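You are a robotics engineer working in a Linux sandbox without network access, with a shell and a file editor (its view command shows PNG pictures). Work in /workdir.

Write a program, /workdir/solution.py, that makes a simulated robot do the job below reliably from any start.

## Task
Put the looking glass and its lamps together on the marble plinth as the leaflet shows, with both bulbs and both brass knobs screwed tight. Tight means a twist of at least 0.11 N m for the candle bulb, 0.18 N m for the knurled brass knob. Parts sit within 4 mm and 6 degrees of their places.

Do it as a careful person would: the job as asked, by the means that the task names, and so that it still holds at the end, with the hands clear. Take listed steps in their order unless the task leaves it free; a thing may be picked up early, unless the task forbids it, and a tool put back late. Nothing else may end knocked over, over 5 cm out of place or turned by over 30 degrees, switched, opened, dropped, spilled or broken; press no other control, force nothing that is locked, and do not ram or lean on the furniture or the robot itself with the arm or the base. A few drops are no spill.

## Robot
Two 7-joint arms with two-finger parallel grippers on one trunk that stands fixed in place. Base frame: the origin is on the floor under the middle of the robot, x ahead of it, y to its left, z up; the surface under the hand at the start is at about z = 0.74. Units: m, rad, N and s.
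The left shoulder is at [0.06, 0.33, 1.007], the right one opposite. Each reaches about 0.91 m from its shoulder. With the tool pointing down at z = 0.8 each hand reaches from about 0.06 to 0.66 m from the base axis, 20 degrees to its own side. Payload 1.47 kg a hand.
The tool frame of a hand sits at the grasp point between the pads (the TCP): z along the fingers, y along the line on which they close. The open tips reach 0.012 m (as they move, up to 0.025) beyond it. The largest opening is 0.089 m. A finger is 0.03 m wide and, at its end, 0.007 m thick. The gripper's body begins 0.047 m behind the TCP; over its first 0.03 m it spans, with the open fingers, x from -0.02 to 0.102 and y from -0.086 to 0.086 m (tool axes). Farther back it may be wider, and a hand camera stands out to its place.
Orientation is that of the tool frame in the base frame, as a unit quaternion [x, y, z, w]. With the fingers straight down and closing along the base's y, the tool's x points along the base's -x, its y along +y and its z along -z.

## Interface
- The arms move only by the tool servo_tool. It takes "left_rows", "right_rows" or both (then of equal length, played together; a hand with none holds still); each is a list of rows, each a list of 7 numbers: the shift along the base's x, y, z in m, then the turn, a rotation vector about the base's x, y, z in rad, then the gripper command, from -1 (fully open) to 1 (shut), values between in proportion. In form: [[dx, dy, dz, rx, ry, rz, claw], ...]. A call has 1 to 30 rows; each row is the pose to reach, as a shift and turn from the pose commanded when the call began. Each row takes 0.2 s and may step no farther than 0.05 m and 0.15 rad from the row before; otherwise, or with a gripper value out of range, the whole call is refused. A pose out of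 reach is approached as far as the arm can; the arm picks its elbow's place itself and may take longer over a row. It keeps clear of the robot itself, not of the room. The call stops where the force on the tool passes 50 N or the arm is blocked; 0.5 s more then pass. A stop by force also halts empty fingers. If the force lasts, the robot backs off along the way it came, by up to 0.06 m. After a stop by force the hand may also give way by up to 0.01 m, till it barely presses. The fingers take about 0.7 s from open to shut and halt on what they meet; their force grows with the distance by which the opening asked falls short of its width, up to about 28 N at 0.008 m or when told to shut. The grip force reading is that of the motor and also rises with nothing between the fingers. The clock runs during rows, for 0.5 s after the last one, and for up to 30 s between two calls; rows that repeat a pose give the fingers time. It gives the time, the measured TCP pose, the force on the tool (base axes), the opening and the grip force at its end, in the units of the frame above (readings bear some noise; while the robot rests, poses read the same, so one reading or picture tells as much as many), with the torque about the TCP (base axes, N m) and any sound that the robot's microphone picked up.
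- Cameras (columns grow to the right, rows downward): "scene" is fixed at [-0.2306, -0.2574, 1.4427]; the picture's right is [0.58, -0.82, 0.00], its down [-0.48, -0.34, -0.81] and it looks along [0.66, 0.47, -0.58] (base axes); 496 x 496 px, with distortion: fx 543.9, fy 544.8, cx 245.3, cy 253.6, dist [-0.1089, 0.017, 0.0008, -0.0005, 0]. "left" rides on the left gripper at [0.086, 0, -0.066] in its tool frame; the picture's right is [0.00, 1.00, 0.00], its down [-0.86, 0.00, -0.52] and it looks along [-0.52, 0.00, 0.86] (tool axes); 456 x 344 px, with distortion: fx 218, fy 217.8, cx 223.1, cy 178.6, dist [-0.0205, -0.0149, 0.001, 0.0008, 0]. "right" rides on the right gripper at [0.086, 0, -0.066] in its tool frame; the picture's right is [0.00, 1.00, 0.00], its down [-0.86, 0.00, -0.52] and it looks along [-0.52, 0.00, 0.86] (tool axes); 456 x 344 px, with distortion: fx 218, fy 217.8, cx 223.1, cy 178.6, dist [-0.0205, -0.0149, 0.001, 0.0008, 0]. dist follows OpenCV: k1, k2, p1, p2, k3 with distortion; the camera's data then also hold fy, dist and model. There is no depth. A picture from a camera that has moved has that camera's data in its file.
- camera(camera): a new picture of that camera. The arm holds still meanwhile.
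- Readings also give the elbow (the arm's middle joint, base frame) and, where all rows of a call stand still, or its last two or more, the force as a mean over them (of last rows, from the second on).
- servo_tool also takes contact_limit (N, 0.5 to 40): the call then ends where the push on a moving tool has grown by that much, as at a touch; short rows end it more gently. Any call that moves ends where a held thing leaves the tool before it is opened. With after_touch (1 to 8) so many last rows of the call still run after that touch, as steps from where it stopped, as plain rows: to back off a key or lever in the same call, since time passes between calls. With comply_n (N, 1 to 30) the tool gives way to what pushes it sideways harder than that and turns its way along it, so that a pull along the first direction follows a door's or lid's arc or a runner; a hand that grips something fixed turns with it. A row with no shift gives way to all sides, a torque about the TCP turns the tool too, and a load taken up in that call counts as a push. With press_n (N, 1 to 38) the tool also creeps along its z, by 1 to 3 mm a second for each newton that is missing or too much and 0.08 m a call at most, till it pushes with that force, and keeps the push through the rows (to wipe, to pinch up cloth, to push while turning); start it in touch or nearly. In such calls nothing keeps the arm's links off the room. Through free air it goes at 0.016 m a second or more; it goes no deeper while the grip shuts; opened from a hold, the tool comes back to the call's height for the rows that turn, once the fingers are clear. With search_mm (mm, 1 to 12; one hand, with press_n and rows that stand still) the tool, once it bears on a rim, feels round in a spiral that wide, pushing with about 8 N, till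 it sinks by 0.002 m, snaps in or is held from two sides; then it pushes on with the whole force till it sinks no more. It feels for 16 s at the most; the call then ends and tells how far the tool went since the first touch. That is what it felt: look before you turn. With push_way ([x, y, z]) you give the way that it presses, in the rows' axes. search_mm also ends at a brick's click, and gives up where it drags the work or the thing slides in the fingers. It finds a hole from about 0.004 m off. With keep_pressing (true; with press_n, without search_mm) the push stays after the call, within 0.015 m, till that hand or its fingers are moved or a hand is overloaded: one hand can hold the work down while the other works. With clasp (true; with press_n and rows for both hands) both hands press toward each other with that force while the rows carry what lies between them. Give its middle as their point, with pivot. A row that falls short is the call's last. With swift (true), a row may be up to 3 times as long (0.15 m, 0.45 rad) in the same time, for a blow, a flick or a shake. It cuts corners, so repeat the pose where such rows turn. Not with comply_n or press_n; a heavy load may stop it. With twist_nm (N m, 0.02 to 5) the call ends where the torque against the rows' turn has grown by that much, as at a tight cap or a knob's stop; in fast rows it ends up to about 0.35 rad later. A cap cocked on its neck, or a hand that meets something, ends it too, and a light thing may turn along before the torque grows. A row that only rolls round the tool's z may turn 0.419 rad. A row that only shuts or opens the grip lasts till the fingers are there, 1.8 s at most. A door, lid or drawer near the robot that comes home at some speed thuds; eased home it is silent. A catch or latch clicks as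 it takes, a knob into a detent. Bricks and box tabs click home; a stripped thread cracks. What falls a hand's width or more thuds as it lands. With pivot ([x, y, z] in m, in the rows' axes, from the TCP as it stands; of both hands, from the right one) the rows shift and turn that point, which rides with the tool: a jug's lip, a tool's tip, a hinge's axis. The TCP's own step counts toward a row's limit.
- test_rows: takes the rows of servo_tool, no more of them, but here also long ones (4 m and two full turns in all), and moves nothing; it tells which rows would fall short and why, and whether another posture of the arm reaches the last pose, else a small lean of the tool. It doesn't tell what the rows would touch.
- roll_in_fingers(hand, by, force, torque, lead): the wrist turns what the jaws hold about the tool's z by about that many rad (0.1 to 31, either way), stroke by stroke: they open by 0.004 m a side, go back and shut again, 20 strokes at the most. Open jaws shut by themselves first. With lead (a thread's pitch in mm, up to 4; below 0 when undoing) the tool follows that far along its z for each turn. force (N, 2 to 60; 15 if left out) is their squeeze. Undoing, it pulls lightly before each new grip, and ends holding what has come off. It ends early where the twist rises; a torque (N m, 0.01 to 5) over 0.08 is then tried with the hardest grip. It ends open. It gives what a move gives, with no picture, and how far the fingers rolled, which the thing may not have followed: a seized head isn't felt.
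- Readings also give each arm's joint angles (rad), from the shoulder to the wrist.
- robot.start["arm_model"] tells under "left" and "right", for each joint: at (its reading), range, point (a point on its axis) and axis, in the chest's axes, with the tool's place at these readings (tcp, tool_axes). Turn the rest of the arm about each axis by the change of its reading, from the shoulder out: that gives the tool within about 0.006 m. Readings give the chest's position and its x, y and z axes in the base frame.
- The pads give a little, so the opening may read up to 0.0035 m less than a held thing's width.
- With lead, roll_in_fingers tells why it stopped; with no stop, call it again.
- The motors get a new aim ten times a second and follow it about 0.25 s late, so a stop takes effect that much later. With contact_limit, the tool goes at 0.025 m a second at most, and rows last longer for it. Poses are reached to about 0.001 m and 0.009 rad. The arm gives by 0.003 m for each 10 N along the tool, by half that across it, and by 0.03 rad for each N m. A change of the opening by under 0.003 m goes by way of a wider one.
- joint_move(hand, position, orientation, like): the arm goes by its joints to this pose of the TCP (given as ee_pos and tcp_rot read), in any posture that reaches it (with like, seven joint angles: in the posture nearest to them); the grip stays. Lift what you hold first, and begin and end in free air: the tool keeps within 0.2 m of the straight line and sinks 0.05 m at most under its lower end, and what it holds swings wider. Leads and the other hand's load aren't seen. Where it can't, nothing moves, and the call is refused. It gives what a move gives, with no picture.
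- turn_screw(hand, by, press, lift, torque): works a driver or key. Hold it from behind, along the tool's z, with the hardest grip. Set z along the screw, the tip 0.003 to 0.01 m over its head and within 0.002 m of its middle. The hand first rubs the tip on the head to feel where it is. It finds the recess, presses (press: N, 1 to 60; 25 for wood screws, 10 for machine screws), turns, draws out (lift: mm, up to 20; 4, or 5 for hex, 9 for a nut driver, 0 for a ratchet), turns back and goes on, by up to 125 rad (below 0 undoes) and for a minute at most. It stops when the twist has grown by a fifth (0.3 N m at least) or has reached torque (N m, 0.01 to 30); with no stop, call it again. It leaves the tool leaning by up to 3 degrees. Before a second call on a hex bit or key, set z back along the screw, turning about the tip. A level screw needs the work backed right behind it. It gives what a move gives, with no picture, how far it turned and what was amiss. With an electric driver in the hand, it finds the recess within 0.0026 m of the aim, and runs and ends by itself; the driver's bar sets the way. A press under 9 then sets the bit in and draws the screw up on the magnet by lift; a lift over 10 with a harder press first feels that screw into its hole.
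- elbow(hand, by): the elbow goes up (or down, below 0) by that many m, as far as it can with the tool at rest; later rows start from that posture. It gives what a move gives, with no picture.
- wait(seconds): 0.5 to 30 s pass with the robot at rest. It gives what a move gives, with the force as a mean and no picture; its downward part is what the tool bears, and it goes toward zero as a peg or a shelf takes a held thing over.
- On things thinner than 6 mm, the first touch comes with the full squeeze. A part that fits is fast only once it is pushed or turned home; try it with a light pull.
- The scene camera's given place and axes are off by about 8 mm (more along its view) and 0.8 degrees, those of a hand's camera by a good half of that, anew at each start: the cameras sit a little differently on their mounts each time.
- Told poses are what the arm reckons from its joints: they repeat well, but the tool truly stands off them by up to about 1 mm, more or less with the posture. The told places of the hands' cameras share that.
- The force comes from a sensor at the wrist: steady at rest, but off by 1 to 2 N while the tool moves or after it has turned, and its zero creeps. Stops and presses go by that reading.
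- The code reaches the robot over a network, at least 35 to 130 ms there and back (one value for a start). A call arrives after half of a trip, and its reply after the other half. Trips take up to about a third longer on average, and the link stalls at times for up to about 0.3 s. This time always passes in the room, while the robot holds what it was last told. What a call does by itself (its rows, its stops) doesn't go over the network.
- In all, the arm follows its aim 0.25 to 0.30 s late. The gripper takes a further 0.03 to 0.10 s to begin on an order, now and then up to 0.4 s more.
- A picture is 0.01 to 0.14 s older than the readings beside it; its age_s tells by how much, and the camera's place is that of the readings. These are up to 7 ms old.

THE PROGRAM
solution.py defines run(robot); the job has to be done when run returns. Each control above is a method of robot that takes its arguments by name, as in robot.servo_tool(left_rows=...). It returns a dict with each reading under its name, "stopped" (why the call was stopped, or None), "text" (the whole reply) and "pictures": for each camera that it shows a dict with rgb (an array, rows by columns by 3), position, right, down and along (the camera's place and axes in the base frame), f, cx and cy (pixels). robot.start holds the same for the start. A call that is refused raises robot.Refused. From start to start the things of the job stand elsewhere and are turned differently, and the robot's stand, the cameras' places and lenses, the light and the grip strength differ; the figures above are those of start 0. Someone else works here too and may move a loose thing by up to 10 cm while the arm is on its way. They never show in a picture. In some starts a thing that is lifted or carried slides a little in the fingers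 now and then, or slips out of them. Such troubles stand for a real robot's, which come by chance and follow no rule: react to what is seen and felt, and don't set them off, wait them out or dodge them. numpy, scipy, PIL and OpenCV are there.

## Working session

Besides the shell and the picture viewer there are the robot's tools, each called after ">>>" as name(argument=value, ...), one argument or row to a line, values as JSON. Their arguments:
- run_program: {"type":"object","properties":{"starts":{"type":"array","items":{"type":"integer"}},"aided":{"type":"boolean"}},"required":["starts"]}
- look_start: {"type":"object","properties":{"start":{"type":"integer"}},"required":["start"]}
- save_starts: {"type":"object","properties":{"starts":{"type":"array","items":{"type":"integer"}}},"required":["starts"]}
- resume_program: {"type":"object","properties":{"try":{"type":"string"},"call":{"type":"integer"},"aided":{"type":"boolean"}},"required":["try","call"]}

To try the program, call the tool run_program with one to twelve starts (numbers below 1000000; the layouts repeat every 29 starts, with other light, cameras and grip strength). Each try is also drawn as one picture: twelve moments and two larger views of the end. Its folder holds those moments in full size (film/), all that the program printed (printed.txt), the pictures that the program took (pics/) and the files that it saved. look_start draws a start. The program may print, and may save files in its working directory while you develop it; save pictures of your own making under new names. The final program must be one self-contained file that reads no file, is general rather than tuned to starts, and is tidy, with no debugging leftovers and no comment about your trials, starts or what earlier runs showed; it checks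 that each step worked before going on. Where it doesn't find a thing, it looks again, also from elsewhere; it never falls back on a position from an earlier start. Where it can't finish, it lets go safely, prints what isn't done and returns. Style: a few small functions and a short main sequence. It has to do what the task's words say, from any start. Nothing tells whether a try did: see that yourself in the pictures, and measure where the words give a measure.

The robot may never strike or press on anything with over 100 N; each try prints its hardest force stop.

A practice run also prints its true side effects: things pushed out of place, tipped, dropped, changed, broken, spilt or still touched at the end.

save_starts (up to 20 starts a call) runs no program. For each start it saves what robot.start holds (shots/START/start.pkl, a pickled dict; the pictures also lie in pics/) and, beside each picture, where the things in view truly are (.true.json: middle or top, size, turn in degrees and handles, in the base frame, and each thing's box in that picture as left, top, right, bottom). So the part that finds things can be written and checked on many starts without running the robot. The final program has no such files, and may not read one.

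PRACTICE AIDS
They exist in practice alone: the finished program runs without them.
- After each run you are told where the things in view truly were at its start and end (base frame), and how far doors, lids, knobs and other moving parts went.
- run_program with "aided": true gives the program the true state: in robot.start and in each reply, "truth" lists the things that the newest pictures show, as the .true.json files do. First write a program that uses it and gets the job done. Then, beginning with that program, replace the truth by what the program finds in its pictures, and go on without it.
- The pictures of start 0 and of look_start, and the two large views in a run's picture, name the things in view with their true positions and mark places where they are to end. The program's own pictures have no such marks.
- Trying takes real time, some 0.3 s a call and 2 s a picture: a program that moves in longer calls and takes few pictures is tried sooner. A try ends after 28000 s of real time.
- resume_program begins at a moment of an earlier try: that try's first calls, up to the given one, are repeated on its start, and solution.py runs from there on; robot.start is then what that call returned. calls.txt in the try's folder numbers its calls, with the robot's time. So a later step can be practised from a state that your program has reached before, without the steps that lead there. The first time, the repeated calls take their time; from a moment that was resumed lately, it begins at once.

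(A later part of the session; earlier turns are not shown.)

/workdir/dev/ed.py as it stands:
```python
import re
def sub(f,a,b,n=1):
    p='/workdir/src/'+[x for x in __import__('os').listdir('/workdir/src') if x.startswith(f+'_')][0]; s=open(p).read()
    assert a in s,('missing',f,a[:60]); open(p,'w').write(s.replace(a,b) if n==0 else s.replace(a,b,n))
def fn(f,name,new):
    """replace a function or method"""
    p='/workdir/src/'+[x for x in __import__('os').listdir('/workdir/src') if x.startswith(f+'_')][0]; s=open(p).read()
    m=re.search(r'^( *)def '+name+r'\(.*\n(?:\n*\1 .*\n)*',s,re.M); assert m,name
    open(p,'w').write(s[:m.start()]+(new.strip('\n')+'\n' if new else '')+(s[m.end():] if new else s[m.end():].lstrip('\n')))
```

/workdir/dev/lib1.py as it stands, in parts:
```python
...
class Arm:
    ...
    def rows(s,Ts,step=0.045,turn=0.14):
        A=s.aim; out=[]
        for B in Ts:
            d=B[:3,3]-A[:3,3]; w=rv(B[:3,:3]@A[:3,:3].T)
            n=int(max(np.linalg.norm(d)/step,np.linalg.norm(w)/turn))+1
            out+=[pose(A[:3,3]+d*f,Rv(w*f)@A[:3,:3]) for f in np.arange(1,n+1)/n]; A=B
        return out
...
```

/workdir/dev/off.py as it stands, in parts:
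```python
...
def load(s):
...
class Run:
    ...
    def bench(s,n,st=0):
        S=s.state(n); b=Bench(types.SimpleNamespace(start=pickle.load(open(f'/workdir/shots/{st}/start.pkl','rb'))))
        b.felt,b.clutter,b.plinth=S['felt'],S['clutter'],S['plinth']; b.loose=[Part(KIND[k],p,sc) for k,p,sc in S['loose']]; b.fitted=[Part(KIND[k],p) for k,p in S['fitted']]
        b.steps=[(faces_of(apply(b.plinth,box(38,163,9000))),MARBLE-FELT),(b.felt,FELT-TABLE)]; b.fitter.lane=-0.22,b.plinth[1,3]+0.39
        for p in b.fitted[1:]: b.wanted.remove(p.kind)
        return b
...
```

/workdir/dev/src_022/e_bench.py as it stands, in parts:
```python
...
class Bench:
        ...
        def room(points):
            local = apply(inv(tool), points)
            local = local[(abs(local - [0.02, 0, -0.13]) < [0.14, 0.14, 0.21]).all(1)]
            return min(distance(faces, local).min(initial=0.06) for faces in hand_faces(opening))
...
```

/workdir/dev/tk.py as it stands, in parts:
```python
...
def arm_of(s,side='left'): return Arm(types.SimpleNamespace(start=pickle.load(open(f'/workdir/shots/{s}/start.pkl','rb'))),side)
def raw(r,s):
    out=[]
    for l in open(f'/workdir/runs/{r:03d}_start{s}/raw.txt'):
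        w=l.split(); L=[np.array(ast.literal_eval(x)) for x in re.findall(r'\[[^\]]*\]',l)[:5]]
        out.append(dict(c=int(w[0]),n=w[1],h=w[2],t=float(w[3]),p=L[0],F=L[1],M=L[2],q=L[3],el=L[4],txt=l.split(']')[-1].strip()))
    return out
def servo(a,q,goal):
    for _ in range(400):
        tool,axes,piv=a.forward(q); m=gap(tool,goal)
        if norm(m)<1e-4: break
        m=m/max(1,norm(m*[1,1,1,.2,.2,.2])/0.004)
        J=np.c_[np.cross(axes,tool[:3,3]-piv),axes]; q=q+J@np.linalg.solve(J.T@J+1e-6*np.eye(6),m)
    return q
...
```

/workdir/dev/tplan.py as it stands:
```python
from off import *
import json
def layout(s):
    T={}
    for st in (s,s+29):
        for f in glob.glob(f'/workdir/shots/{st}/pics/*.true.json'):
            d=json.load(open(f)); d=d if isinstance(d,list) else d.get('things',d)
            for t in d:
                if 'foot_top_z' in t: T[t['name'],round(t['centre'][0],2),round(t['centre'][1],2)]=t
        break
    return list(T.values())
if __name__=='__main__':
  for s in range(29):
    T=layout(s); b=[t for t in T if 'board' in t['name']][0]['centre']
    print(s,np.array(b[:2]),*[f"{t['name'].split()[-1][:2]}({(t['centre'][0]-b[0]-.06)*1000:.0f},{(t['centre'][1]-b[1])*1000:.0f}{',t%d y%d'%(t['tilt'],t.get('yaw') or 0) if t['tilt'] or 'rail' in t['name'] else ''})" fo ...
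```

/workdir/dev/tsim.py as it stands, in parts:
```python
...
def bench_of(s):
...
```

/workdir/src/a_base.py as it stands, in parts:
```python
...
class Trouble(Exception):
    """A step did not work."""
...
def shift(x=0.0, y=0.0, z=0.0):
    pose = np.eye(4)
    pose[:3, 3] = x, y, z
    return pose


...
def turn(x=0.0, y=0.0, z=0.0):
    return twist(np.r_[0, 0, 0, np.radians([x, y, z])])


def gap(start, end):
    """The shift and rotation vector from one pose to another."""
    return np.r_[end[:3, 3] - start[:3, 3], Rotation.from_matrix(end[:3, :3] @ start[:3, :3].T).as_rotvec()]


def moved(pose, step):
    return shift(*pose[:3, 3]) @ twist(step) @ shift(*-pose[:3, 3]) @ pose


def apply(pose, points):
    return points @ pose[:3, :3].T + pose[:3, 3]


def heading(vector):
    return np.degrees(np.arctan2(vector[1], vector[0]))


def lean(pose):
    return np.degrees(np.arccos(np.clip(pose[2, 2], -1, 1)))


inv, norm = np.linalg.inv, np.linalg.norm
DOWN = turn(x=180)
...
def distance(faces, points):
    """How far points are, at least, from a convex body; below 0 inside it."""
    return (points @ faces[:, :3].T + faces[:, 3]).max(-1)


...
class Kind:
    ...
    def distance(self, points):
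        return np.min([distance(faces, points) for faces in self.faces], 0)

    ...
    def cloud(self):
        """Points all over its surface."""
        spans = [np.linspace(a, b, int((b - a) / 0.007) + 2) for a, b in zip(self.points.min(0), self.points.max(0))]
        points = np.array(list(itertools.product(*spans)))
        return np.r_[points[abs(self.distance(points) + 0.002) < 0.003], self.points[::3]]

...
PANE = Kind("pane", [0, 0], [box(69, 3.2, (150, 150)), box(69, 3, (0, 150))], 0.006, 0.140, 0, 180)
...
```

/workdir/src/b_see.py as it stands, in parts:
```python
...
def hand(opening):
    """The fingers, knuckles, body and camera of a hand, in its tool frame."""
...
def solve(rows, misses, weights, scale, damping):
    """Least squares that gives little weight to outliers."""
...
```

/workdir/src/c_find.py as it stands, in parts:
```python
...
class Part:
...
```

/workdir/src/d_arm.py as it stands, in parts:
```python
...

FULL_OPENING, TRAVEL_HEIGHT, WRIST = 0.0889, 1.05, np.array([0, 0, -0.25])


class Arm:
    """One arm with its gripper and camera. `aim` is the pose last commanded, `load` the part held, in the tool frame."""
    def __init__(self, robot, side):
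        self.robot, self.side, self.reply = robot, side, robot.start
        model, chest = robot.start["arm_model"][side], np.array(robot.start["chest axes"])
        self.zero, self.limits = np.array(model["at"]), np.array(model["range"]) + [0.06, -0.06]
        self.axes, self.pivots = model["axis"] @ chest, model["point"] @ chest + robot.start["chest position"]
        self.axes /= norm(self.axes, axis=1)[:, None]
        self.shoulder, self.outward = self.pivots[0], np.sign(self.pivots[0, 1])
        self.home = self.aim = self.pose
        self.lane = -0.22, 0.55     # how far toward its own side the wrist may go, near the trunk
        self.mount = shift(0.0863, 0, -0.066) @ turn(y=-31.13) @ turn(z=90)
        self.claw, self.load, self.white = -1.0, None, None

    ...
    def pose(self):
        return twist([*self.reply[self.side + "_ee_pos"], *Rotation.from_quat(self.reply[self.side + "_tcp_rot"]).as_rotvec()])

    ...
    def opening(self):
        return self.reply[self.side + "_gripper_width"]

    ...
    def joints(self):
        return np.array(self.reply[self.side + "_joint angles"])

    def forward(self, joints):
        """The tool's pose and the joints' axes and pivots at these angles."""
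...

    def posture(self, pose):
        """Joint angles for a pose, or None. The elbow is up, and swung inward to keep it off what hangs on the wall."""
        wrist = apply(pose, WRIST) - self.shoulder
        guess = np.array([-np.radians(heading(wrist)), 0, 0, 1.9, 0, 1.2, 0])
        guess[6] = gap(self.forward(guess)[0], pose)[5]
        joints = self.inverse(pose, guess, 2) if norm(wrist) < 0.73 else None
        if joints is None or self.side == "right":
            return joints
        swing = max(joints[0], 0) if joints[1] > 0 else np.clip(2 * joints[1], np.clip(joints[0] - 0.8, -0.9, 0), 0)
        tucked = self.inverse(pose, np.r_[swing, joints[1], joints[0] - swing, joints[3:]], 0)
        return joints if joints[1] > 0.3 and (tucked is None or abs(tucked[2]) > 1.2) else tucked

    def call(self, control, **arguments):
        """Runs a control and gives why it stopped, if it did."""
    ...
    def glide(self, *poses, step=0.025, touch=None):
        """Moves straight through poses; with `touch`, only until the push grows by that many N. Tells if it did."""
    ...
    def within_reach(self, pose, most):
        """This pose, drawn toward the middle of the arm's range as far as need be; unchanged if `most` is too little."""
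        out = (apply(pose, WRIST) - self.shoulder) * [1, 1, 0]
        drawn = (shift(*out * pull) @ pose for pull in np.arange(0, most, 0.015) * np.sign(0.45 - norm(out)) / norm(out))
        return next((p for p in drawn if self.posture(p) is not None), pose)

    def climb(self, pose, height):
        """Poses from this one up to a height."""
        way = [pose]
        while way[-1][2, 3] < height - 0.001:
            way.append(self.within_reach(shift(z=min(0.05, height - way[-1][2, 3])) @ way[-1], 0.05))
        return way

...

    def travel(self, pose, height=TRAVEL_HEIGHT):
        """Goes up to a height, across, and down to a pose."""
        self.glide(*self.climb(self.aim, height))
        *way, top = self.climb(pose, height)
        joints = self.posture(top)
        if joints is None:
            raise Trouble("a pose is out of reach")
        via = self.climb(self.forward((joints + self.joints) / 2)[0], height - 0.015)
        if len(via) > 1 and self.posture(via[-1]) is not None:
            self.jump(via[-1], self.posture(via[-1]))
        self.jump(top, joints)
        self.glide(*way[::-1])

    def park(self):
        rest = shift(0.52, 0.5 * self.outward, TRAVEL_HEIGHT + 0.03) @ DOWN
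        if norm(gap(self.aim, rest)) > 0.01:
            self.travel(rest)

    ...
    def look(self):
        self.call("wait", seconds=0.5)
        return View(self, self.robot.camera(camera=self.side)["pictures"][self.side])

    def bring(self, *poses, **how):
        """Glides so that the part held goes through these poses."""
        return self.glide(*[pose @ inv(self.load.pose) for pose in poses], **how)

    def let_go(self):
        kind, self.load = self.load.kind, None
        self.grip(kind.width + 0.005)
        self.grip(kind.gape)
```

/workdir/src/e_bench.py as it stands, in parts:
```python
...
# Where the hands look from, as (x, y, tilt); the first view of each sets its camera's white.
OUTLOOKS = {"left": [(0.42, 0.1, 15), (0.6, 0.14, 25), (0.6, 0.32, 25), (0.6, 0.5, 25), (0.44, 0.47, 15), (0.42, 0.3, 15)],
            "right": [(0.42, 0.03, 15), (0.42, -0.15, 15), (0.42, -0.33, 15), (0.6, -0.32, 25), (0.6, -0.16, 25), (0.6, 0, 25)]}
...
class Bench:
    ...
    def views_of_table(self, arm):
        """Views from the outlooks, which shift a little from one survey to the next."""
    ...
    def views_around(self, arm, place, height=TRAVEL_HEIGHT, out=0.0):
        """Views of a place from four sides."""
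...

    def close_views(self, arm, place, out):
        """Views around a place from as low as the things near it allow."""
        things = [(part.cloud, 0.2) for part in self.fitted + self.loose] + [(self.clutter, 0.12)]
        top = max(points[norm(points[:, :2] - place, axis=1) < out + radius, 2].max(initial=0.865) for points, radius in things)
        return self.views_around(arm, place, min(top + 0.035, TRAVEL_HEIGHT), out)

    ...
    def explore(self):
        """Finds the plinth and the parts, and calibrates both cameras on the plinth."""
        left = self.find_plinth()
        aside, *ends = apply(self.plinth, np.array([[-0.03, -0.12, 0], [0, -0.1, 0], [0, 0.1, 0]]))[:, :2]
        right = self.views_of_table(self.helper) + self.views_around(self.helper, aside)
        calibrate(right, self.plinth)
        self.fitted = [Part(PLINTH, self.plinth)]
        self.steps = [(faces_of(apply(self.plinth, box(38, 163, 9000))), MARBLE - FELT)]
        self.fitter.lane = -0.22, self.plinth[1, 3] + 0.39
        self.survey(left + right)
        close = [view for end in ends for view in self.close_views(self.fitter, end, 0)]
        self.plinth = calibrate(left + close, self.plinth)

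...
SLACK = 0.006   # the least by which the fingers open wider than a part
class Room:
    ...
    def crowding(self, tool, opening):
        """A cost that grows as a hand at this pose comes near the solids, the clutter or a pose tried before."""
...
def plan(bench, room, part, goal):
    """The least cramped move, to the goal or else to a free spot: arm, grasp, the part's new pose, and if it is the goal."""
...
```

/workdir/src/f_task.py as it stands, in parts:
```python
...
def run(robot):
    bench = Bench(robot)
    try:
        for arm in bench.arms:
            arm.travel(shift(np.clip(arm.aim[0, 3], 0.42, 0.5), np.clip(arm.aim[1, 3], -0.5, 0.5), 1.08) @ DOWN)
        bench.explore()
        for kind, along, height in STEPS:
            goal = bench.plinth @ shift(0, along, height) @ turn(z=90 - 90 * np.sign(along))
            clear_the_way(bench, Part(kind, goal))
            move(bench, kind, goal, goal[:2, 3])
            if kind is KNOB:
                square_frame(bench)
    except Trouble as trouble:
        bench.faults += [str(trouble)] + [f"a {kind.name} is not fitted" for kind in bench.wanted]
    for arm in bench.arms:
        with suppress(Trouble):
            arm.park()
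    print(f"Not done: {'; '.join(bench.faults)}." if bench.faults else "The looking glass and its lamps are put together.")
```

```bash
cd /workdir/dev; grep -h -o "" /dev/null; for d in ../runs/02[123]_start*; do grep -H "leant" $d/log.txt | head -3 | cut -c9-130; done; cat > tk3.py <<'E'
from tplan import *
from tk import *
a=arm_of(1); SG=np.sign(a.axes[3]@np.cross([0,0,1],a.pivots[5]-a.pivots[0]))
BOARD={s:np.array([t for t in layout(s) if 'felt' in t['name']][0]['centre'][:2]) for s in range(29)}
def frame(q,s):
    _,ax,pv=a.forward(q); side=SG*ax[3]; f=ax[4]*np.sign(ax[4]@(pv[5]-pv[3])); return np.array([pv[3]-[*BOARD[s%29],0],f,side,np.cross(f,side)])
def clr(F,p):
    x0,y0,sA,R,sM,uM=p; L=np.array([[0,sA,0],[.03,(sA+sM)/2,uM/2],[.06,sM,uM],[.09,sM/2,(uM+.0775)/2],[.12,0,.0775],[.18,0,.0775]])
    P=F[:,None,0]+L@F[:,1:]; dx,dy,dz=P[...,0]-x0,P[...,1]-y0,P[...,2]-1.352
    return np.sqrt(np.minimum(np.maximum(dx,0)**2+dy**2,dx**2+np.minimum(dy,0)**2)+dz**2).min(1)-R
if __name__=='__main__':
    free=[frame(arm_of(s).joints,s) for s in range(29)]; hit=[]
    for d in sorted(glob.glob('/workdir/runs/02[123]_start*')):
        r,s=map(int,re.findall(r'(\d+)_start(\d+)',d)[0]); C={int(c) for c in re.findall(r'\|c(\d+)\|.*forearm leant',open(d+'/log.txt').read())}
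        try: R=[x for x in raw(r,s) if x['h']=='left']
        except Exception as e: continue
        prev=arm_of(s).joints
        for x in R:
            if x['c'] in C:
                if 'blocked' in x['txt']: hit.append(frame(x['q'],s)); print(r,s,x['c'],hit[-1][0],x['q'][:4])
            else: free+=[frame(prev+(x['q']-prev)*t,s) for t in ((.33,.66,1) if abs(x['q']-prev)[:3].max()>.2 else (1,))]
            prev=x['q']
    free=np.array(free); hit=np.array(hit); p0=np.array([-.47,.34,.065,.06,.04,.04]); sd=np.array([.03,.02,.015,.01,.02,.02]); free=free[clr(free,p0)<0.08]; print(len(free))
    from scipy.optimize import minimize
    f=lambda z:(z**2).sum()+((clr(hit,p0+z*sd)/.004)**2).sum()+(np.minimum(clr(free,p0+z*sd)-.002,0)**2).sum()/.002**2
    p=p0+sd*minimize(f,np.zeros(6),method='Powell').x; print(p.round(4).tolist(),clr(hit,p),np.sort(clr(free,p))[:12]); print([(s,round(1000*clr(frame(arm_of(s).joints,s)[None],p)[0])) for s in range(29)])
E
python tk3.py
```

```text
021_start0/log.txt:[1136|c583|v134]     servo_tool left ['the left wrist leant on something, up to 23 N', 'stops so far: 1
021_start0/log.txt:[1138|c584|v134]     servo_tool left ['the left wrist leant on something, up to 15 N', 'stops so far: 2
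021_start0/log.txt:[1139|c585|v134]     servo_tool left ['the left wrist leant on something, up to 13 N', 'stops so far: 3
022_start1/log.txt:[817|c410|v97]     servo_tool left ['the left forearm leant on something, up to 18 N', 'stops so far: 1
022_start1/log.txt:[818|c411|v97]     servo_tool left ['the left forearm leant on something, up to 17 N', 'stops so far: 2
022_start1/log.txt:[820|c412|v97]     joint_move left ['the left forearm leant on something, up to 25 N', 'stops so far: 2
022_start21/log.txt:[867|c453|v106]     joint_move left ['the left forearm leant on something, up to 66 N', 'hardest press
022_start25/log.txt:[961|c474|v109]     joint_move left ['the left forearm leant on something, up to 86 N', 'hardest press
022_start25/log.txt:[1034|c516|v117]     joint_move left ['the left forearm leant on something, up to 71 N', 'hardest pres
022_start25/log.txt:[1035|c517|v117]     servo_tool left ['the left forearm leant on something, up to 61 N', 'hardest pres
023_start1/log.txt:[833|c394|v86]     joint_move left ['the left forearm leant on something, up to 14 N', 'stops so far: 1
023_start1/log.txt:[835|c395|v86]     joint_move left ['the left forearm leant on something, up to 19 N', 'stops so far: 1
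023_start1/log.txt:[894|c430|v92]     joint_move left ['the left forearm leant on something, up to 41 N', 'stops so far: 2
023_start21/log.txt:[2|c1|v0]     joint_move left ['the left forearm leant on something, up to 34 N', 'stops so far: 1', '
023_start3/log.txt:[2|c1|v0]     joint_move left ['the left forearm leant on something, up to 24 N', 'stops so far: 1', 's
023_start3/log.txt:[3|c2|v0]     joint_move left ['the left forearm leant on something, up to 44 N', 'hardest press of bas
023_start3/log.txt:[4|c3|v0]     servo_tool right ['the left forearm leant on something, up to 45 N', 'hardest press of ba
22 1 410 [-0.528  0.217  1.273] [ 0.028 -0.639 -0.019  2.288]
22 1 411 [-0.527  0.216  1.274] [ 0.026 -0.637 -0.019  2.278]
22 21 453 [-0.431  0.235  1.301] [ 0.122 -0.297 -0.353  2.002]
22 25 474 [-0.432  0.238  1.301] [ 0.159 -0.3   -0.394  2.016]
22 25 516 [-0.449  0.22   1.3  ] [-0.017 -0.356 -0.178  2.056]
22 25 517 [-0.449  0.22   1.3  ] [-0.017 -0.356 -0.176  2.047]
22 25 518 [-0.45   0.219  1.299] [-0.033 -0.361 -0.164  2.07 ]
23 1 394 [-0.46   0.208  1.297] [-0.14  -0.396 -0.091  2.065]
23 1 430 [-0.449  0.202  1.299] [-0.272 -0.361 -0.091  1.936]
23 21 1 [-0.477  0.244  1.291] [ 0.305 -0.475 -0.105  2.066]
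23 3 1 [-0.536  0.24   1.291] [ 0.819 -0.449 -0.471  2.025]
23 3 2 [-0.535  0.237  1.292] [ 0.801 -0.438 -0.471  2.018]
1353
[-0.4723, 0.3237, 0.0747, 0.0642, 0.0631, 0.0364] [ 0.001  0.001  0.001  0.001  0.001  0.001  0.001  0.001  0.001 -0.    -0.002 -0.001] [0.001 0.002 0.002 0.003 0.004 0.004 0.004 0.004 0.005 0.005 0.005 0.005]
[(0, 146), (1, 47), (2, 67), (3, 10), (4, 65), (5, 47), (6, 105), (7, 163), (8, 55), (9, 67), (10, 113), (11, 60), (12, 57), (13, 17), (14, 98), (15, 44), (16, 73), (17, 62), (18, 63), (19, 103), (20, 79), (21, 74), (22, 24), (23, 93), (24, 54), (25, 36), (26, 172), (27, 109), (28, 49)]
```

```bash
cd /workdir/dev; cat > ksim.py <<'E'
# kinematic simulation of the whole job with mocked vision; reports clearances
import off,tsim,tk3,io,contextlib,traceback
from off import *
from tk import servo
PAR=np.array([-0.4723, 0.3237, 0.0747, 0.0642, 0.0631, 0.0364])
class Fake:
    class Refused(Exception): pass
    def __init__(s,st): s.st=st; s.start=pickle.load(open(f'/workdir/shots/{st}/start.pkl','rb')); s.R={k:v for k,v in s.start.items() if k!='pictures'}; s.worst={}; s.calls=0; s.out=[]
    def note(s,key,v,q):
        if v<s.worst.get(key,(9,))[0]: s.worst[key]=v,'/'.join(f.name for f in traceback.extract_stack() if f.filename=='src' and f.name not in('run','call','travel','move','take','close_views'))+':'+s.kind,q[:6].round(2)
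    def put(s,h,q):
        arm=s.b.arms[h=='right']; T,_,pv=arm.forward(q); s.R[h+'_ee_pos']=T[:3,3]; s.R[h+'_tcp_rot']=Rotation.from_matrix(T[:3,:3]).as_quat(); s.R[h+'_joint angles']=q
        if h=='left':
            c=tk3.clr(tk3.frame(q,s.st)[None],PAR)[0]
            if s.calls>2 or c<s.c0-0.002: s.note('rail',c,q)
            s.note('wall',tk3.BOARD[s.st%29][1]+.63-max(pv[5][1]+.13,apply(T,hand(.089).points)[:,1].max()),q)
        s.note('limit',min((q-arm.limits[:,0]).min(),(arm.limits[:,1]-q).min())+.06,q); return T
    def reply(s): s.calls+=1; return dict(s.R,stopped=None)
    def wait(s,**k): return s.reply()
    def servo_tool(s,left_rows=None,right_rows=None,**k):
        h='left' if left_rows else 'right'; arm=s.b.arms[h=='right']; q=np.array(s.R[h+'_joint angles']); T=arm.forward(q)[0]; rows=left_rows or right_rows; last=np.zeros(6)
        for i,r in enumerate(rows):
            if i<len(rows)-1 and norm(r[:6]-last)<0.02: continue
            last=np.array(r[:6]); g=moved(T,last); q2=servo(arm,q,g); s.note('jerk',1-abs(q2-q).max(),q); q=q2; s.note('miss',-norm(gap(s.put(h,q),g)),q)
        s.R[h+'_gripper_width']=s.width if rows[-1][6]==1 else (1-rows[-1][6])/2*FULL_OPENING; return s.reply()
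    def joint_move(s,hand,position,orientation,like):
        q=np.array(s.R[hand+'_joint angles']); arm=s.b.arms[hand=='right']; O=np.vstack([p.cloud for p in s.b.loose+s.b.fitted]+[s.b.clutter]); tree=KDTree(O[O[:,2]>.8])
        P=np.r_[off.hand(.06).points,arm.load.cloud[::5] if arm.load else np.zeros((0,3))]
        for t in np.linspace(0,1,int(abs(like-q).max()/.12)+2)[1:]:
            T=s.put(hand,q+(like-q)*t); s.note('things',tree.query(apply(T,P))[0].min(),q)
        return s.reply()
def sim(st,seed=None):
    F=Fake(st); b=F.b=tsim.bench_of(st%29); b.arms=b.fitter,b.helper=Arm(F,'left'),Arm(F,'right'); F.kind=''; F.c0=tk3.clr(tk3.frame(b.fitter.joints,st)[None],PAR)[0]; rng=np.random.default_rng(seed)
    if seed is not None:
        for p in b.loose:
            for _ in range(20*(rng.random()<.4 and p.kind is not PANE)):
                P=moved(p.pose,[*turn(z=rng.uniform(0,360))[:2,0]*rng.uniform(.04,.1),0,0,0,0]); P=shift(*p.place)@turn(z=rng.uniform(-25,25))@shift(*-p.place)@P; c=apply(P,p.kind.cloud)
                if KDTree(np.vstack([o.cloud for o in b.loose+b.fitted if o is not p]+[b.clutter])[:,:2]).query(c[:,:2])[0].min()>.02 and distance(b.felt,c).max()<0.01: p.pose=P; break
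    def explore():
        b.views_of_table(b.fitter); b.views_around(b.fitter,b.plinth[:2,3]); aside,*ends=apply(b.plinth,np.array([[-0.03,-0.12,0],[0,-0.1,0],[0,0.1,0]]))[:,:2]
        b.views_of_table(b.helper); b.views_around(b.helper,aside); b.fitter.lane=-0.22,b.plinth[1,3]+.39; [b.close_views(b.fitter,e,0) for e in ends]
    b.explore=explore; b.notice=lambda *a:None
    def plan_(bench,room,part,goal):
        F.width,F.kind=part.kind.width,part.kind.name; r=plan(bench,room,part,goal); c=room.crowding(r[1],part.kind.width+SLACK)
        F.out.append(('c' if goal is None else '')+part.kind.name[:2]+r[0].side[0].upper()+('t' if lean(part.pose)<12 and lean(r[1]@DOWN)>5 else '')+(f'({c:.0f})' if c>2.5 else '')+'.'*r[3]); return r
    def screw(arm): arm.let_go(); return True
    def lower_(arm,pose,start,*a,**k): arm.bring(pose); return 0
    vars(off).update(Bench=lambda r:b,plan=plan_,best_part=lambda *a:Part(a[2],a[5][0]),likeness=lambda *a:1,fit=lambda v,k,p,*a:p,face_groove=lambda *a:None,screw_in=screw,lower=lower_); Arm.look=lambda s:None
    with contextlib.redirect_stdout(io.StringIO()) as o: off.run(F)
    LIM=dict(rail=.03,wall=.02,limit=0.0,jerk=.6,miss=-.002,things=.02)
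    print(st,f'calls {F.calls} rail {F.worst["rail"][0]*1000:.0f}',*[x for x in F.out if len(x)!=4 or x[-1]!='.'],*[l for l in o.getvalue().split('\n') if l and 'together' not in l][:3])
    for k,(v,w,q) in F.worst.items():
        if v<LIM[k]: print(f'    {k} {v:.3f} {w} {q}')
    sys.stdout.flush()
if __name__=='__main__':
    for st in eval(sys.argv[1]): sim(st,int(sys.argv[2])+st if len(sys.argv)>2 else None)
E
export OMP_NUM_THREADS=1; time (python ksim.py "[1,3]" & python ksim.py "[21,25]"; wait)
```

```text
Traceback (most recent call last):
  File "/workdir/dev/ksim.py", line 56, in <module>
    for st in eval(sys.argv[1]): sim(st,int(sys.argv[2])+st if len(sys.argv)>2 else None)
                                 ~~~^^^^^^^^^^^^^^^^^^^^^^^^^^^^^^^^^^^^^^^^^^^^^^^^^^^^^
  File "/workdir/dev/ksim.py", line 49, in sim
    with contextlib.redirect_stdout(io.StringIO()) as o: off.run(F)
                                                         ~~~~~~~^^^
  File "src", line 1054, in run
  File "src", line 1004, in move
  File "src", line 730, in locate
  File "src", line 707, in scan
  File "src", line 343, in votes
AttributeError: 'NoneType' object has no attribute 'colours_at'
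Traceback (most recent call last):
  File "/workdir/dev/ksim.py", line 56, in <module>
    for st in eval(sys.argv[1]): sim(st,int(sys.argv[2])+st if len(sys.argv)>2 else None)
                                 ~~~^^^^^^^^^^^^^^^^^^^^^^^^^^^^^^^^^^^^^^^^^^^^^^^^^^^^^
  File "/workdir/dev/ksim.py", line 49, in sim
    with contextlib.redirect_stdout(io.StringIO()) as o: off.run(F)
                                                         ~~~~~~~^^^
  File "src", line 1054, in run
  File "src", line 1004, in move
  File "src", line 730, in locate
  File "src", line 707, in scan
  File "src", line 343, in votes
AttributeError: 'NoneType' object has no attribute 'colours_at'

real	0m2.975s
user	0m4.917s
sys	0m0.128s
```

```bash
cd /workdir/dev; sed -i 's/vars(off).update(Bench=/vars(off).update(votes=lambda *a:(),Bench=/' ksim.py; export OMP_NUM_THREADS=1; time (python ksim.py "[1,3]" 2>&1 | tail -20 & python ksim.py "[21,25]" 2>&1 | tail -20; wait)
```

```text
21 calls 357 rail -1 buR(3) poL poL raL
    rail -0.001 jump: [ 0.26 -0.47 -0.08  2.06 -0.05  1.45]
    limit -0.117 approach/glide:knob [ 0.21  0.41  0.78  2.25 -0.48  0.65]
25 calls 386 rail 12 shR poL poL knR(4) knR
    rail 0.012 locate/scan/views_around/jump:post [-0.4  -0.2  -0.05  2.34  0.01  0.99]
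    things 0.018 locate/scan/views_around/jump: [0.46 0.06 0.   2.17 0.   0.91]
1 calls 381 rail 11 buR poL poL knR knR
    jerk 0.492 set_down/carry/glide:knob [ 1.14 -0.4  -1.24  3.06  0.51 -0.31]
    rail 0.011 locate/scan/views_around/jump:post [-0.42 -0.21 -0.04  2.36  0.01  0.99]
3 calls 406 rail -8 buR buL shR shR poL poL
    rail -0.008 set_down/carry/jump:post [-0.43 -0.06 -0.2   1.74  0.62  1.51]
    limit -0.109 approach/glide:rail [-0.22  0.29  0.6   2.37 -0.32  0.55]
real	0m47.356s
user	1m33.797s
sys	0m0.124s
```

```bash
cd /workdir/dev; cp -r ../src src_023; python - <<'E'
from ed import *
sub('d','''        self.lane = -0.22, 0.55     # how far toward its own side the wrist may go, near the trunk
''','''        self.lane = -0.22, 0.55     # how far toward its own side the wrist may go, near the trunk
        self.corner = 0.08, 0.44    # the elbow keeps out of what is behind and left of this: a rail on the wall
''')
fn('d','inverse','''
    def inverse(self, pose, joints):
        """Joint angles for a pose, from a guess whose third angle is kept; None if the arm would be fully stretched."""
        for _ in range(30):
            tool, axes, pivots = self.forward(joints)
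            miss = gap(tool, pose) * [1, 1, 1, 0.3, 0.3, 0.3]
            if norm(miss) < 3e-4:
                span = norm(pivots[3] - pivots[0]) + norm(pivots[5] - pivots[3])
                return joints if 0.17 < norm(pivots[5] - pivots[0]) < span - 0.008 and abs(joints[6]) < 2.95 else None
            rates = np.c_[np.cross(axes, tool[:3, 3] - pivots), 0.3 * axes]
            rates[2] = 0
            step = rates @ np.linalg.solve(rates.T @ rates + 1e-4 * np.eye(6), miss)
            joints = joints + step / max(1, abs(step[:6]).max() / 0.4)
            joints = np.r_[np.clip(joints[:6], *self.limits[:6].T), (joints[6] + np.pi) % (2 * np.pi) - np.pi]

    def elbow_room(self, joints):
        """How far the motor housing on the elbow's left is from the corner that it keeps out of."""
        _, axes, pivots = self.forward(joints)
        housing = pivots[3] + [0.05 * axes[3], 0.065 * axes[3] + 0.06 * axes[4]]
        return norm(np.maximum((housing[:, :2] - self.corner) * [1, -1], 0), axis=1).min() - 0.065
''')
fn('d','posture','''
    def posture(self, pose):
        """Joint angles for a pose, or None. The elbow is up, and swung inward where it needs more room."""
        wrist = apply(pose, WRIST) - self.shoulder
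        guess = np.array([np.radians(heading(wrist)) * self.axes[0, 2], 0, 0, 1.9, 0, 1.2, 0])
        guess[6] = gap(self.forward(guess)[0], pose)[5] * self.axes[6, 2]
        joints = self.inverse(pose, guess) if norm(wrist) < 0.73 else None
        while joints is not None and abs(joints[2]) < 0.9 and self.elbow_room(joints) < 0.05:
            joints = self.inverse(pose, joints + np.sign(joints[1]) * np.array([0.25, 0, -0.25, 0, 0, 0, 0]))
        return joints if joints is not None and self.elbow_room(joints) > 0.03 else None
''')
fn('d','jump','''
    def swing(self, pose, splits=3):
        """Goes to a pose by the joints, in halves where the tool would sink or the elbow lack room on the way."""
        joints = self.posture(pose)
        if joints is None:
            raise Trouble("a pose is out of reach")
        way = np.linspace(self.joints, joints, 9)
        *sunk, via = self.climb(self.forward(way[4])[0], min(pose[2, 3], self.aim[2, 3]) - 0.01)
        via = self.within_reach(via, 0.2)
        if splits and (sunk or min(map(self.elbow_room, way[1:])) < 0.025) and self.posture(via) is not None:
            self.swing(via, splits - 1)
            return self.swing(pose, splits - 1)
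        stopped = self.call("joint_move", hand=self.side, position=pose[:3, 3].tolist(), like=joints.tolist(),
                            orientation=Rotation.from_matrix(pose[:3, :3]).as_quat().tolist())
        self.aim = self.pose if stopped else pose
        if stopped:
            raise Trouble(stopped)
''')
fn('d','travel','''
    def travel(self, pose, height=TRAVEL_HEIGHT):
        """Goes up to a height, across, and down to a pose."""
        self.glide(*self.climb(self.aim, height))
        *way, top = self.climb(pose, height)
        self.swing(top)
        self.glide(*way[::-1])
''')
sub('d',"rest = shift(0.52, 0.5","rest = shift(0.57, 0.5")
sub('e',"""        self.fitter.lane = -0.22, self.plinth[1, 3] + 0.39
""","""        self.fitter.lane, self.fitter.corner = (-0.22, self.plinth[1, 3] + 0.39), self.plinth[:2, 3] + [-0.53, 0.32]
""")
sub('f',"arm.travel(shift(np.clip(arm.aim[0, 3], 0.42, 0.5), np.clip(arm.aim[1, 3], -0.5, 0.5), 1.08) @ DOWN)","arm.swing(shift(0.57, np.clip(arm.aim[1, 3], -0.5, 0.5), 1.08) @ DOWN, splits=0)")
E
sed -i "s/b.fitter.lane=-0.22,b.plinth\[1,3\]+.39;/b.fitter.lane=-0.22,b.plinth[1,3]+.39; b.fitter.corner=b.plinth[:2,3]+[-.53,.32];/" ksim.py
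python - <<'E'
from tk import *
import tk3
a=arm_of(1); print(tk3.SG); 
for h in('left','right'):
    a=arm_of(1,h); print(a.axes[[0,2,6]], a.forward(np.array([0,0,0,1.9,0,1.2,0]))[1])
for s in range(40): print(s,arm_of(s).pose[:3,3],arm_of(s).joints[:3],arm_of(s,'right').pose[:3,3],heading(arm_of(s).pose[:,0]).round())
E
```

```text
1.0
[[ 0.     0.    -1.   ]
 [ 0.201 -0.161 -0.966]
 [-0.     0.001  1.   ]] [[ 0.     0.    -1.   ]
 [-0.     1.     0.   ]
 [-0.     0.    -1.   ]
 [-0.001  1.    -0.   ]
 [-0.946 -0.001  0.323]
 [-0.001  1.     0.   ]
 [-0.042 -0.     0.999]]
[[ 0.     0.     1.   ]
 [-0.244 -0.395  0.886]
 [ 0.002  0.    -1.   ]] [[ 0.     0.     1.   ]
 [-0.     1.     0.   ]
 [ 0.    -0.     1.   ]
 [-0.     1.     0.   ]
 [ 0.946  0.    -0.323]
 [-0.     1.     0.   ]
 [ 0.042  0.    -0.999]]
0 [0.253 0.681 1.085] [-1.621 -0.3    0.466] [ 0.462 -0.018  1.079] 180.0
1 [0.429 0.174 0.999] [ 0.677 -0.26  -0.253] [ 0.36  -0.155  1.088] -180.0
2 [0.377 0.108 1.072] [ 1.056 -0.339 -0.37 ] [ 0.411 -0.213  1.077] -180.0
3 [0.433 0.25  1.086] [ 1.103 -0.456 -0.696] [ 0.438 -0.15   1.011] -180.0
4 [0.373 0.119 1.094] [ 1.059 -0.368 -0.375] [ 0.415 -0.205  1.057] 180.0
5 [0.419 0.196 1.018] [ 0.668 -0.33  -0.272] [ 0.371 -0.125  1.075] -180.0
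6 [0.416 0.203 1.073] [ 0.66  -0.354 -0.26 ] [ 0.442 -0.137  1.023] -180.0
7 [0.409 0.216 1.023] [ 1.436 -0.66  -0.871] [ 0.445 -0.128  1.012] -180.0
8 [0.435 0.159 1.045] [ 0.698 -0.236 -0.241] [ 0.476 -0.242  1.014] -180.0
9 [0.386 0.255 1.083] [ 0.6   -0.513 -0.281] [ 0.374 -0.117  1.077] -180.0
10 [0.376 0.11  1.064] [ 1.059 -0.346 -0.375] [ 0.387 -0.254  1.057] -180.0
11 [0.458 0.275 0.999] [ 1.065 -0.377 -0.817] [ 0.375 -0.111  1.07 ] -180.0
12 [0.435 0.157 1.02 ] [ 0.693 -0.223 -0.237] [ 0.424 -0.184  1.074] -180.0
13 [0.375 0.111 1.082] [ 1.056 -0.347 -0.37 ] [ 0.412 -0.211  1.067] 180.0
14 [0.398 0.237 1.064] [ 1.436 -0.747 -0.808] [ 0.447 -0.119  1.058] -180.0
15 [0.459 0.278 1.029] [ 0.585 -0.281 -0.403] [ 0.376 -0.109  1.071] -180.0
16 [0.461 0.214 1.075] [ 1.14  -0.291 -0.737] [ 0.439 -0.147  1.012] -180.0
17 [0.464 0.264 1.015] [ 0.609 -0.248 -0.403] [ 0.442 -0.138  1.015] 180.0
18 [0.384 0.257 1.106] [ 0.785 -0.538 -0.401] [ 0.457 -0.071  0.999] 180.0
19 [0.429 0.174 1.045] [ 0.689 -0.276 -0.251] [ 0.433 -0.163  1.015] 180.0
20 [0.416 0.204 1.044] [ 1.211 -0.48  -0.705] [ 0.433 -0.162  1.024] -180.0
21 [0.436 0.269 1.063] [ 1.169 -0.518 -0.787] [ 0.435 -0.158  1.071] -180.0
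22 [0.408 0.218 1.08 ] [ 0.646 -0.396 -0.265] [ 0.423 -0.188  1.038] 180.0
23 [0.424 0.186 1.053] [ 0.681 -0.311 -0.26 ] [ 0.366 -0.14   1.091] 180.0
24 [0.434 0.161 1.042] [ 0.696 -0.239 -0.241] [ 0.418 -0.2    1.056] 180.0
25 [0.422 0.189 1.078] [ 0.67  -0.316 -0.251] [ 0.43  -0.172  0.998] 180.0
26 [0.482 0.231 1.002] [ 1.609 -0.478 -1.182] [ 0.433 -0.164  1.054] -180.0
27 [0.372 0.124 1.09 ] [ 1.063 -0.384 -0.38 ] [ 0.424 -0.185  1.052] 180.0
28 [0.517 0.334 1.035] [ 1.504 -0.421 -1.293] [ 0.379 -0.096  1.089] -180.0
29 [0.362 0.288 1.081] [ 1.108 -0.799 -0.62 ] [ 0.462 -0.001  1.043] 180.0
30 [0.415 0.205 1.089] [ 1.496 -0.6   -0.838] [ 0.377 -0.107  1.093] -180.0
31 [0.438 0.151 1.03 ] [ 0.698 -0.209 -0.232] [ 0.41  -0.215  1.077] 180.0
32 [0.389 0.252 1.077] [ 0.466 -0.487 -0.178] [ 0.439 -0.146  1.051] -180.0
33 [0.435 0.158 1.068] [ 0.695 -0.237 -0.234] [ 0.414 -0.207  1.08 ] -180.0
34 [0.353 0.17  1.106] [ 0.918 -0.506 -0.304] [ 0.378 -0.1    1.09 ] -180.0
35 [0.396 0.24  1.042] [ 1.417 -0.77  -0.822] [ 0.448 -0.113  1.011] 180.0
36 [0.431 0.168 1.023] [ 0.688 -0.253 -0.246] [ 0.443 -0.135  1.037] 180.0
37 [0.446 0.123 1.055] [ 0.925 -0.152 -0.398] [ 0.389 -0.251  1.106] -180.0
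38 [0.416 0.203 1.06 ] [ 0.663 -0.358 -0.265] [ 0.435 -0.156  1.064] 180.0
39 [0.384 0.077 1.064] [ 0.695 -0.23  -0.028] [ 0.382 -0.261  1.09 ] 180.0
```

```bash
cd /workdir/dev; python - <<'E'
from ed import *
sub('d',"0.065 * axes[3] + 0.06 * axes[4]","0.065 * axes[3] - 0.06 * axes[4]")
sub('d',"np.radians(heading(wrist)) * self.axes[0, 2]","-self.outward * np.radians(heading(wrist))")
sub('d',"gap(self.forward(guess)[0], pose)[5] * self.axes[6, 2]","self.outward * gap(self.forward(guess)[0], pose)[5]")
E
cat > t4.py <<'E'
from ksim import *
from tk import arm_of
out=[]
for s in range(40):
    a=arm_of(s); q=a.posture(shift(0.57, np.clip(a.aim[1, 3], -0.5, 0.5), 1.08) @ DOWN); c=tk3.clr(np.array([tk3.frame(x,s) for x in np.linspace(a.joints,q,15)]),PAR)*1000
    out.append((s,round(c[0]),round(c.min())))
print([o for o in out if o[2]<o[1]])
a=arm_of(1)
for k in range(6):
    aside=0.03*np.sin(2*k); print([a.posture(shift(x + aside, y + aside, 1.06) @ turn(z=500 * aside) @ turn(y=-tilt) @ DOWN) is not None for x,y,tilt in OUTLOOKS['left']])
for y in np.arange(0.62,-0.1,-0.06):
    print(f'{y:5.2f}',''.join('.' if q is None else str(round(abs(q[2])*4)) for x in np.arange(0.2,0.8,0.02) for q in [a.posture(shift(x,y,1.06)@DOWN)]))
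E
python t4.py
```

```text
[(0, 146, 101), (3, 10, 8), (7, 163, 99), (14, 98, 25), (16, 73, 69), (20, 79, 58), (21, 74, 62), (26, 172, 126), (28, 49, 41), (29, 118, 102), (30, 126, 63), (35, 170, 118)]
[True, True, True, False, True, True]
[True, True, False, False, True, True]
[True, True, True, False, True, True]
[True, True, True, False, True, True]
[True, True, False, False, True, True]
[True, True, True, False, True, True]
 0.62 011223444.......443200.........
 0.56 000111223444.....443100........
 0.50 0000111223344.....442000.......
 0.44 000011112223444...4420000......
 0.38 1111111122233444..4420000......
 0.32 1111112222233344..43100000.....
 0.26 ..22222222333344..4100000......
 0.20 2222222233333444.40000000......
 0.14 .....3333333444420000000.......
 0.08 .3333333334444100000000........
 0.02 .....44444420000000000.........
-0.04 44444430000000000000...........
```

```bash
cd /workdir/dev; python - <<'E'
from ed import *
fn('d','elbow_room','''
    def elbow_room(self, joints):
        """How far the forearm's housing, which bulges to the elbow's left, is from the corner that it keeps out of."""
        _, axes, pivots = self.forward(joints)
        housing = pivots[3] + HOUSING @ [axes[3], -axes[4], np.cross(axes[3], axes[4])]
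        return norm(np.clip(housing - self.corner, [0, -1, -1], [1, 0, 1]), axis=1).min() - 0.065
''')
sub('d',"np.array([0, 0, -0.25])\n","np.array([0, 0, -0.25])\nHOUSING = np.array([[75, 0, 0], [69, 30, 18], [63, 60, 36], [0, 120, 78]]) / 1000    # left of, along and over the elbow\n")
sub('d',"self.corner = 0.08, 0.44    # the elbow keeps out of what is behind and left of this: a rail on the wall","self.corner = 0.08, 0.44, 1.35      # of the clothes rail on the left wall")
sub('d',"self.lane = -0.22, 0.55     #","self.lane = -0.22, 0.55             #")
sub('e',"self.plinth[:2, 3] + [-0.53, 0.32]","self.plinth[:3, 3] + [-0.53, 0.32, 0.574]")
E
sed -i "s/b.plinth\[:2,3\]+\[-.53,.32\]/b.plinth[:3,3]+[-.53,.32,.574]/" ksim.py
cat > t4.py <<'E'
from ksim import *
from tk import arm_of
a=arm_of(1)
for k in range(6):
    aside=0.03*np.sin(2*k); print([a.posture(shift(x + aside, y + aside, 1.06) @ turn(z=500 * aside) @ turn(y=-tilt) @ DOWN) is not None for x,y,tilt in OUTLOOKS['left']])
def row(y,c):
    a.corner=c; return ''.join('.' if q is None else str(round(abs(q[2])*4)) for x in np.arange(0.2,0.7,0.02) for q in [a.posture(shift(x,y,1.06)@DOWN)])
for y in np.arange(0.62,-0.1,-0.06):
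    print(f'{y:5.2f}',*[row(y,c) for c in [(.08,.44,1.35),(.085,.488,1.35),(-.015,.438,1.35)]])
E
python t4.py
```

```text
[True, True, False, False, True, True]
[True, True, False, False, True, True]
[True, False, True, False, True, True]
[True, True, True, False, True, True]
[True, True, False, False, True, True]
[True, False, True, False, True, True]
 0.62 222233444.......440000... 00011122344....4431000... 01122223344..400000000...
 0.56 001112223444.....440000.. 0000000112344...4430000.. 00001122223444400000000..
 0.50 00000111223444....440000. 000000000112344..4320000. 000001112223344400000000.
 0.44 000001111223344....410000 0000000001112234444200000 0000011112223344000000000
 0.38 0000111112223344...400000 0000000011111223444000000 0000111122223334000000000
 0.32 0001111122223344...400000 0000001111111223442000000 0001111222223333000000000
 0.26 1111122222233444..4000000 0011111111122223420000000 1111122222333330000000000
 0.20 222222223333444..40000000 1111122222222222000000000 2222222233333300000000000
 0.14 222..333333444.430000000. 222222222222220000000000. 222..3333333000000000000.
 0.08 .3333333444444000000000.. .3333222222000000000000.. .333333.400000000000000..
 0.02 .....44444400000000000... 3333222100000000000000... 0000000000000000000000...
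-0.04 44444440000000000000..... 00000000000000000000..... 00000000000000000000.....
```

```bash
cd /workdir/dev; cat > t4.py <<'E'
from ksim import *
from tk import arm_of
print({tuple(v) for v in tk3.BOARD.values()})
res={}
for s in range(40):
    a=arm_of(s)
    for name,d in dict(none=None,fwd=[.1,0,0],fwd2=[.18,0,0],to62='x',to66='y',fr=[.15,-.05,0],fl=[.18,.05,0]).items():
        Q=[a.joints]; y=np.clip(a.aim[1, 3], -0.48, 0.48)
        if d is not None:
            if isinstance(d,str): d=np.array([.62 if d=='x' else .66,y,1.06])-a.aim[:3,3]
            for t in np.linspace(0,1,9)[1:]: Q.append(servo(a,Q[-1],shift(*np.array(d)*t)@a.aim))
        q=a.posture(shift(0.62, y, 1.06) @ DOWN); Q+=list(np.linspace(Q[-1],q,15))
        for L in (3,14,1,10):
            c=tk3.clr(np.array([tk3.frame(x,L) for x in Q]),PAR)*1000
            if c[0]>5 and c.min()<min(c[0]-.5,25): res.setdefault(name,[]).append((s,L,round(c[0]),round(c.min()),int(c.argmin())))
for k,v in res.items(): print(k,v)
E
python t4.py
```

```text
{(np.float64(0.405), np.float64(0.118)), (np.float64(0.455), np.float64(0.118)), (np.float64(0.505), np.float64(0.218)), (np.float64(0.405), np.float64(0.218)), (np.float64(0.555), np.float64(0.218)), (np.float64(0.405), np.float64(0.168)), (np.float64(0.505), np.float64(0.168)), (np.float64(0.555), np.float64(0.168)), (np.float64(0.455), np.float64(0.168))}
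none [(0, 3, 24, -18, 7), (0, 14, 59, 9, 6), (0, 1, 38, 15, 6), (3, 3, 10, 6, 2), (3, 14, 33, 24, 3), (7, 3, 66, 13, 5), (9, 1, 16, 14, 2), (11, 3, 16, 11, 3), (11, 14, 27, 24, 2), (14, 3, 55, 5, 5), (20, 3, 23, 12, 3), (21, 3, 23, 5, 3), (21, 14, 45, 22, 4), (26, 3, 59, 19, 5), (28, 3, 43, 13, 5), (29, 14, 34, 8, 5), (30, 3, 58, 16, 5), (34, 14, 17, 16, 2), (35, 3, 57, 5, 5), (35, 14, 100, 23, 6)]
fwd [(0, 3, 24, -20, 12), (0, 14, 59, 11, 11), (0, 1, 38, 17, 11), (11, 3, 16, 12, 2), (14, 3, 55, 23, 13), (20, 3, 23, 19, 3), (21, 3, 23, 18, 4), (28, 3, 43, 18, 15), (35, 3, 57, 20, 13)]
fwd2 [(0, 3, 24, -26, 7), (0, 14, 59, 5, 7), (0, 1, 38, 17, 6), (11, 3, 16, 12, 1), (20, 3, 23, 19, 2), (21, 3, 23, 19, 2), (28, 3, 43, 5, 16)]
to62 [(0, 3, 24, 11, 5), (11, 3, 16, 12, 1), (20, 3, 23, 20, 1), (21, 3, 23, 18, 2), (28, 3, 43, 18, 15)]
to66 [(0, 3, 24, 5, 5), (11, 3, 16, 12, 1), (20, 3, 23, 19, 1), (21, 3, 23, 18, 2), (28, 3, 43, 13, 16)]
fr [(0, 3, 24, -8, 12), (0, 14, 59, 21, 12), (0, 1, 38, 25, 11), (11, 3, 16, 12, 1), (20, 3, 23, 20, 1), (21, 3, 23, 19, 2), (28, 3, 43, 16, 16)]
fl [(0, 3, 24, -31, 5), (0, 14, 59, -2, 5), (0, 1, 38, 13, 4), (11, 3, 16, 12, 1), (20, 3, 23, 18, 2), (21, 3, 23, 17, 3), (28, 3, 43, 0, 16), (35, 3, 57, 25, 14)]
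```

```bash
cd /workdir/dev; sed -i "s/dict(none=None.*).items()/dict(to62='x').items()/; s/-0.48, 0.48/-0.3, 0.3/" t4.py; python t4.py | tail -1; python - <<'E'
from ed import *
sub('f',"arm.swing(shift(0.57, np.clip(arm.aim[1, 3], -0.5, 0.5), 1.08) @ DOWN, splits=0)","arm.unfold()")
fn('d','park','''
    def unfold(self):
        """Reaches straight ahead, which draws the elbow forward."""
        x, y, z = self.aim[:3, 3]
        self.glide(shift(0.62 - x, np.clip(y, -0.3, 0.3) - y, 1.07 - z) @ self.aim)

    def park(self):
        rest = shift(0.62, 0.48 * self.outward, 1.07) @ DOWN
        if norm(gap(self.aim, rest)) > 0.01:
            self.travel(rest)
''')
sub('e',"(0.6, 0.14, 25), (0.6, 0.32, 25), (0.6, 0.5, 25)","(0.55, 0.14, 33), (0.55, 0.32, 33), (0.55, 0.5, 33)")
E
export OMP_NUM_THREADS=1; time (python ksim.py "[1,3,13,14,10,0]" 2>&1 | tail -40 & python ksim.py "[21,25,28,17,9,18]" 2>&1 | tail -40; wait)
```

```text
to62 [(11, 3, 16, 12, 1), (20, 3, 23, 20, 1), (21, 3, 23, 18, 2), (28, 3, 43, 25, 15)]
1 calls 399 rail 22 buR poL poL knR knR
    jerk 0.492 set_down/carry/glide:knob [ 1.14 -0.4  -1.24  3.06  0.51 -0.31]
    rail 0.022 locate/scan/views_around/swing/swing/swing/swing:pane [ 0.1  -0.4   0.42  2.2   0.25  1.25]
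3 calls 440 rail -22 buR buL shR shR poL poL
    limit -0.166 unfold/glide: [ 0.82  0.46 -0.94  1.32  0.37  1.54]
    rail -0.022 set_down/carry/swing/swing/swing/swing:post [-0.65  0.03 -0.11  1.47  0.61  1.89]
13 calls 416 rail -19 buR shR shR poL poL
    limit -0.171 unfold/glide: [ 0.95  0.56 -1.12  1.28  0.5   1.59]
    things 0.018 locate/scan/views_around/swing:post [-1.55 -0.17  1.    2.09  0.16  1.15]
    rail -0.019 set_down/carry/swing/swing/swing/swing:post [-0.9   0.02  0.18  1.54  0.64  1.81]
14 calls 363 rail -51 shR poL poL knR
    rail -0.051 views_of_table/swing/swing/swing: [ 0.72 -0.52 -0.76  1.35  0.11  1.8 ]
10 calls 433 rail 31 buR buLt shR poL poL raLt knLt
    things 0.016 locate/scan/views_around/swing:bulb [ 0.16 -0.55  0.    2.74 -0.    0.94]
0 calls 320 rail 63 poL poL
    limit -0.430 unfold/glide: [-0.75  0.52  1.15  1.34 -0.47  1.56]
21 calls 386 rail 4 buR(3) poL poL raL
    limit -0.239 unfold/glide: [ 0.86  0.5  -1.06  1.33  0.43  1.55]
    rail 0.004 approach/swing/swing/swing/swing:knob [ 0.27 -0.49  0.31  2.05  0.28  1.49]
25 calls 412 rail 17 shR poL poL knR(4) knR
    jerk 0.448 fit_part/insert/carry/glide:knob [-1.13  0.13  1.27  2.62 -0.27  0.49]
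    limit -0.085 unfold/glide: [ 0.94  0.58 -1.04  1.22  0.49  1.6 ]
    things 0.018 locate/scan/views_around/swing: [0.46 0.06 0.   2.17 0.   0.91]
    rail 0.017 approach/swing/swing/swing/swing:rail [ 0.13 -0.39  0.33  2.05  0.21  1.41]
28 calls 384 rail -31 buR cknL shR poL poL
    rail -0.031 views_of_table/swing/swing/swing: [ 1.05 -0.5  -1.03  1.38 -0.04  1.7 ]
17 calls 362 rail 64 buR shR poL poL
    limit -0.066 unfold/glide: [ 0.49  0.34 -0.48  1.35  0.16  1.49]
9 calls 369 rail 56 shR poL poL raRt
    limit -0.047 unfold/glide: [ 0.49  0.34 -0.46  1.34  0.15  1.49]
18 calls 364 rail 34 poL poL knLt knR
    limit -0.098 unfold/glide: [ 0.63  0.38 -0.65  1.34  0.23  1.5 ]
    things 0.019 locate/scan/views_around/swing:shade [ 0.77  0.02  0.    2.13 -0.    1.  ]
real	2m57.262s
user	5m50.501s
sys	0m0.240s
```

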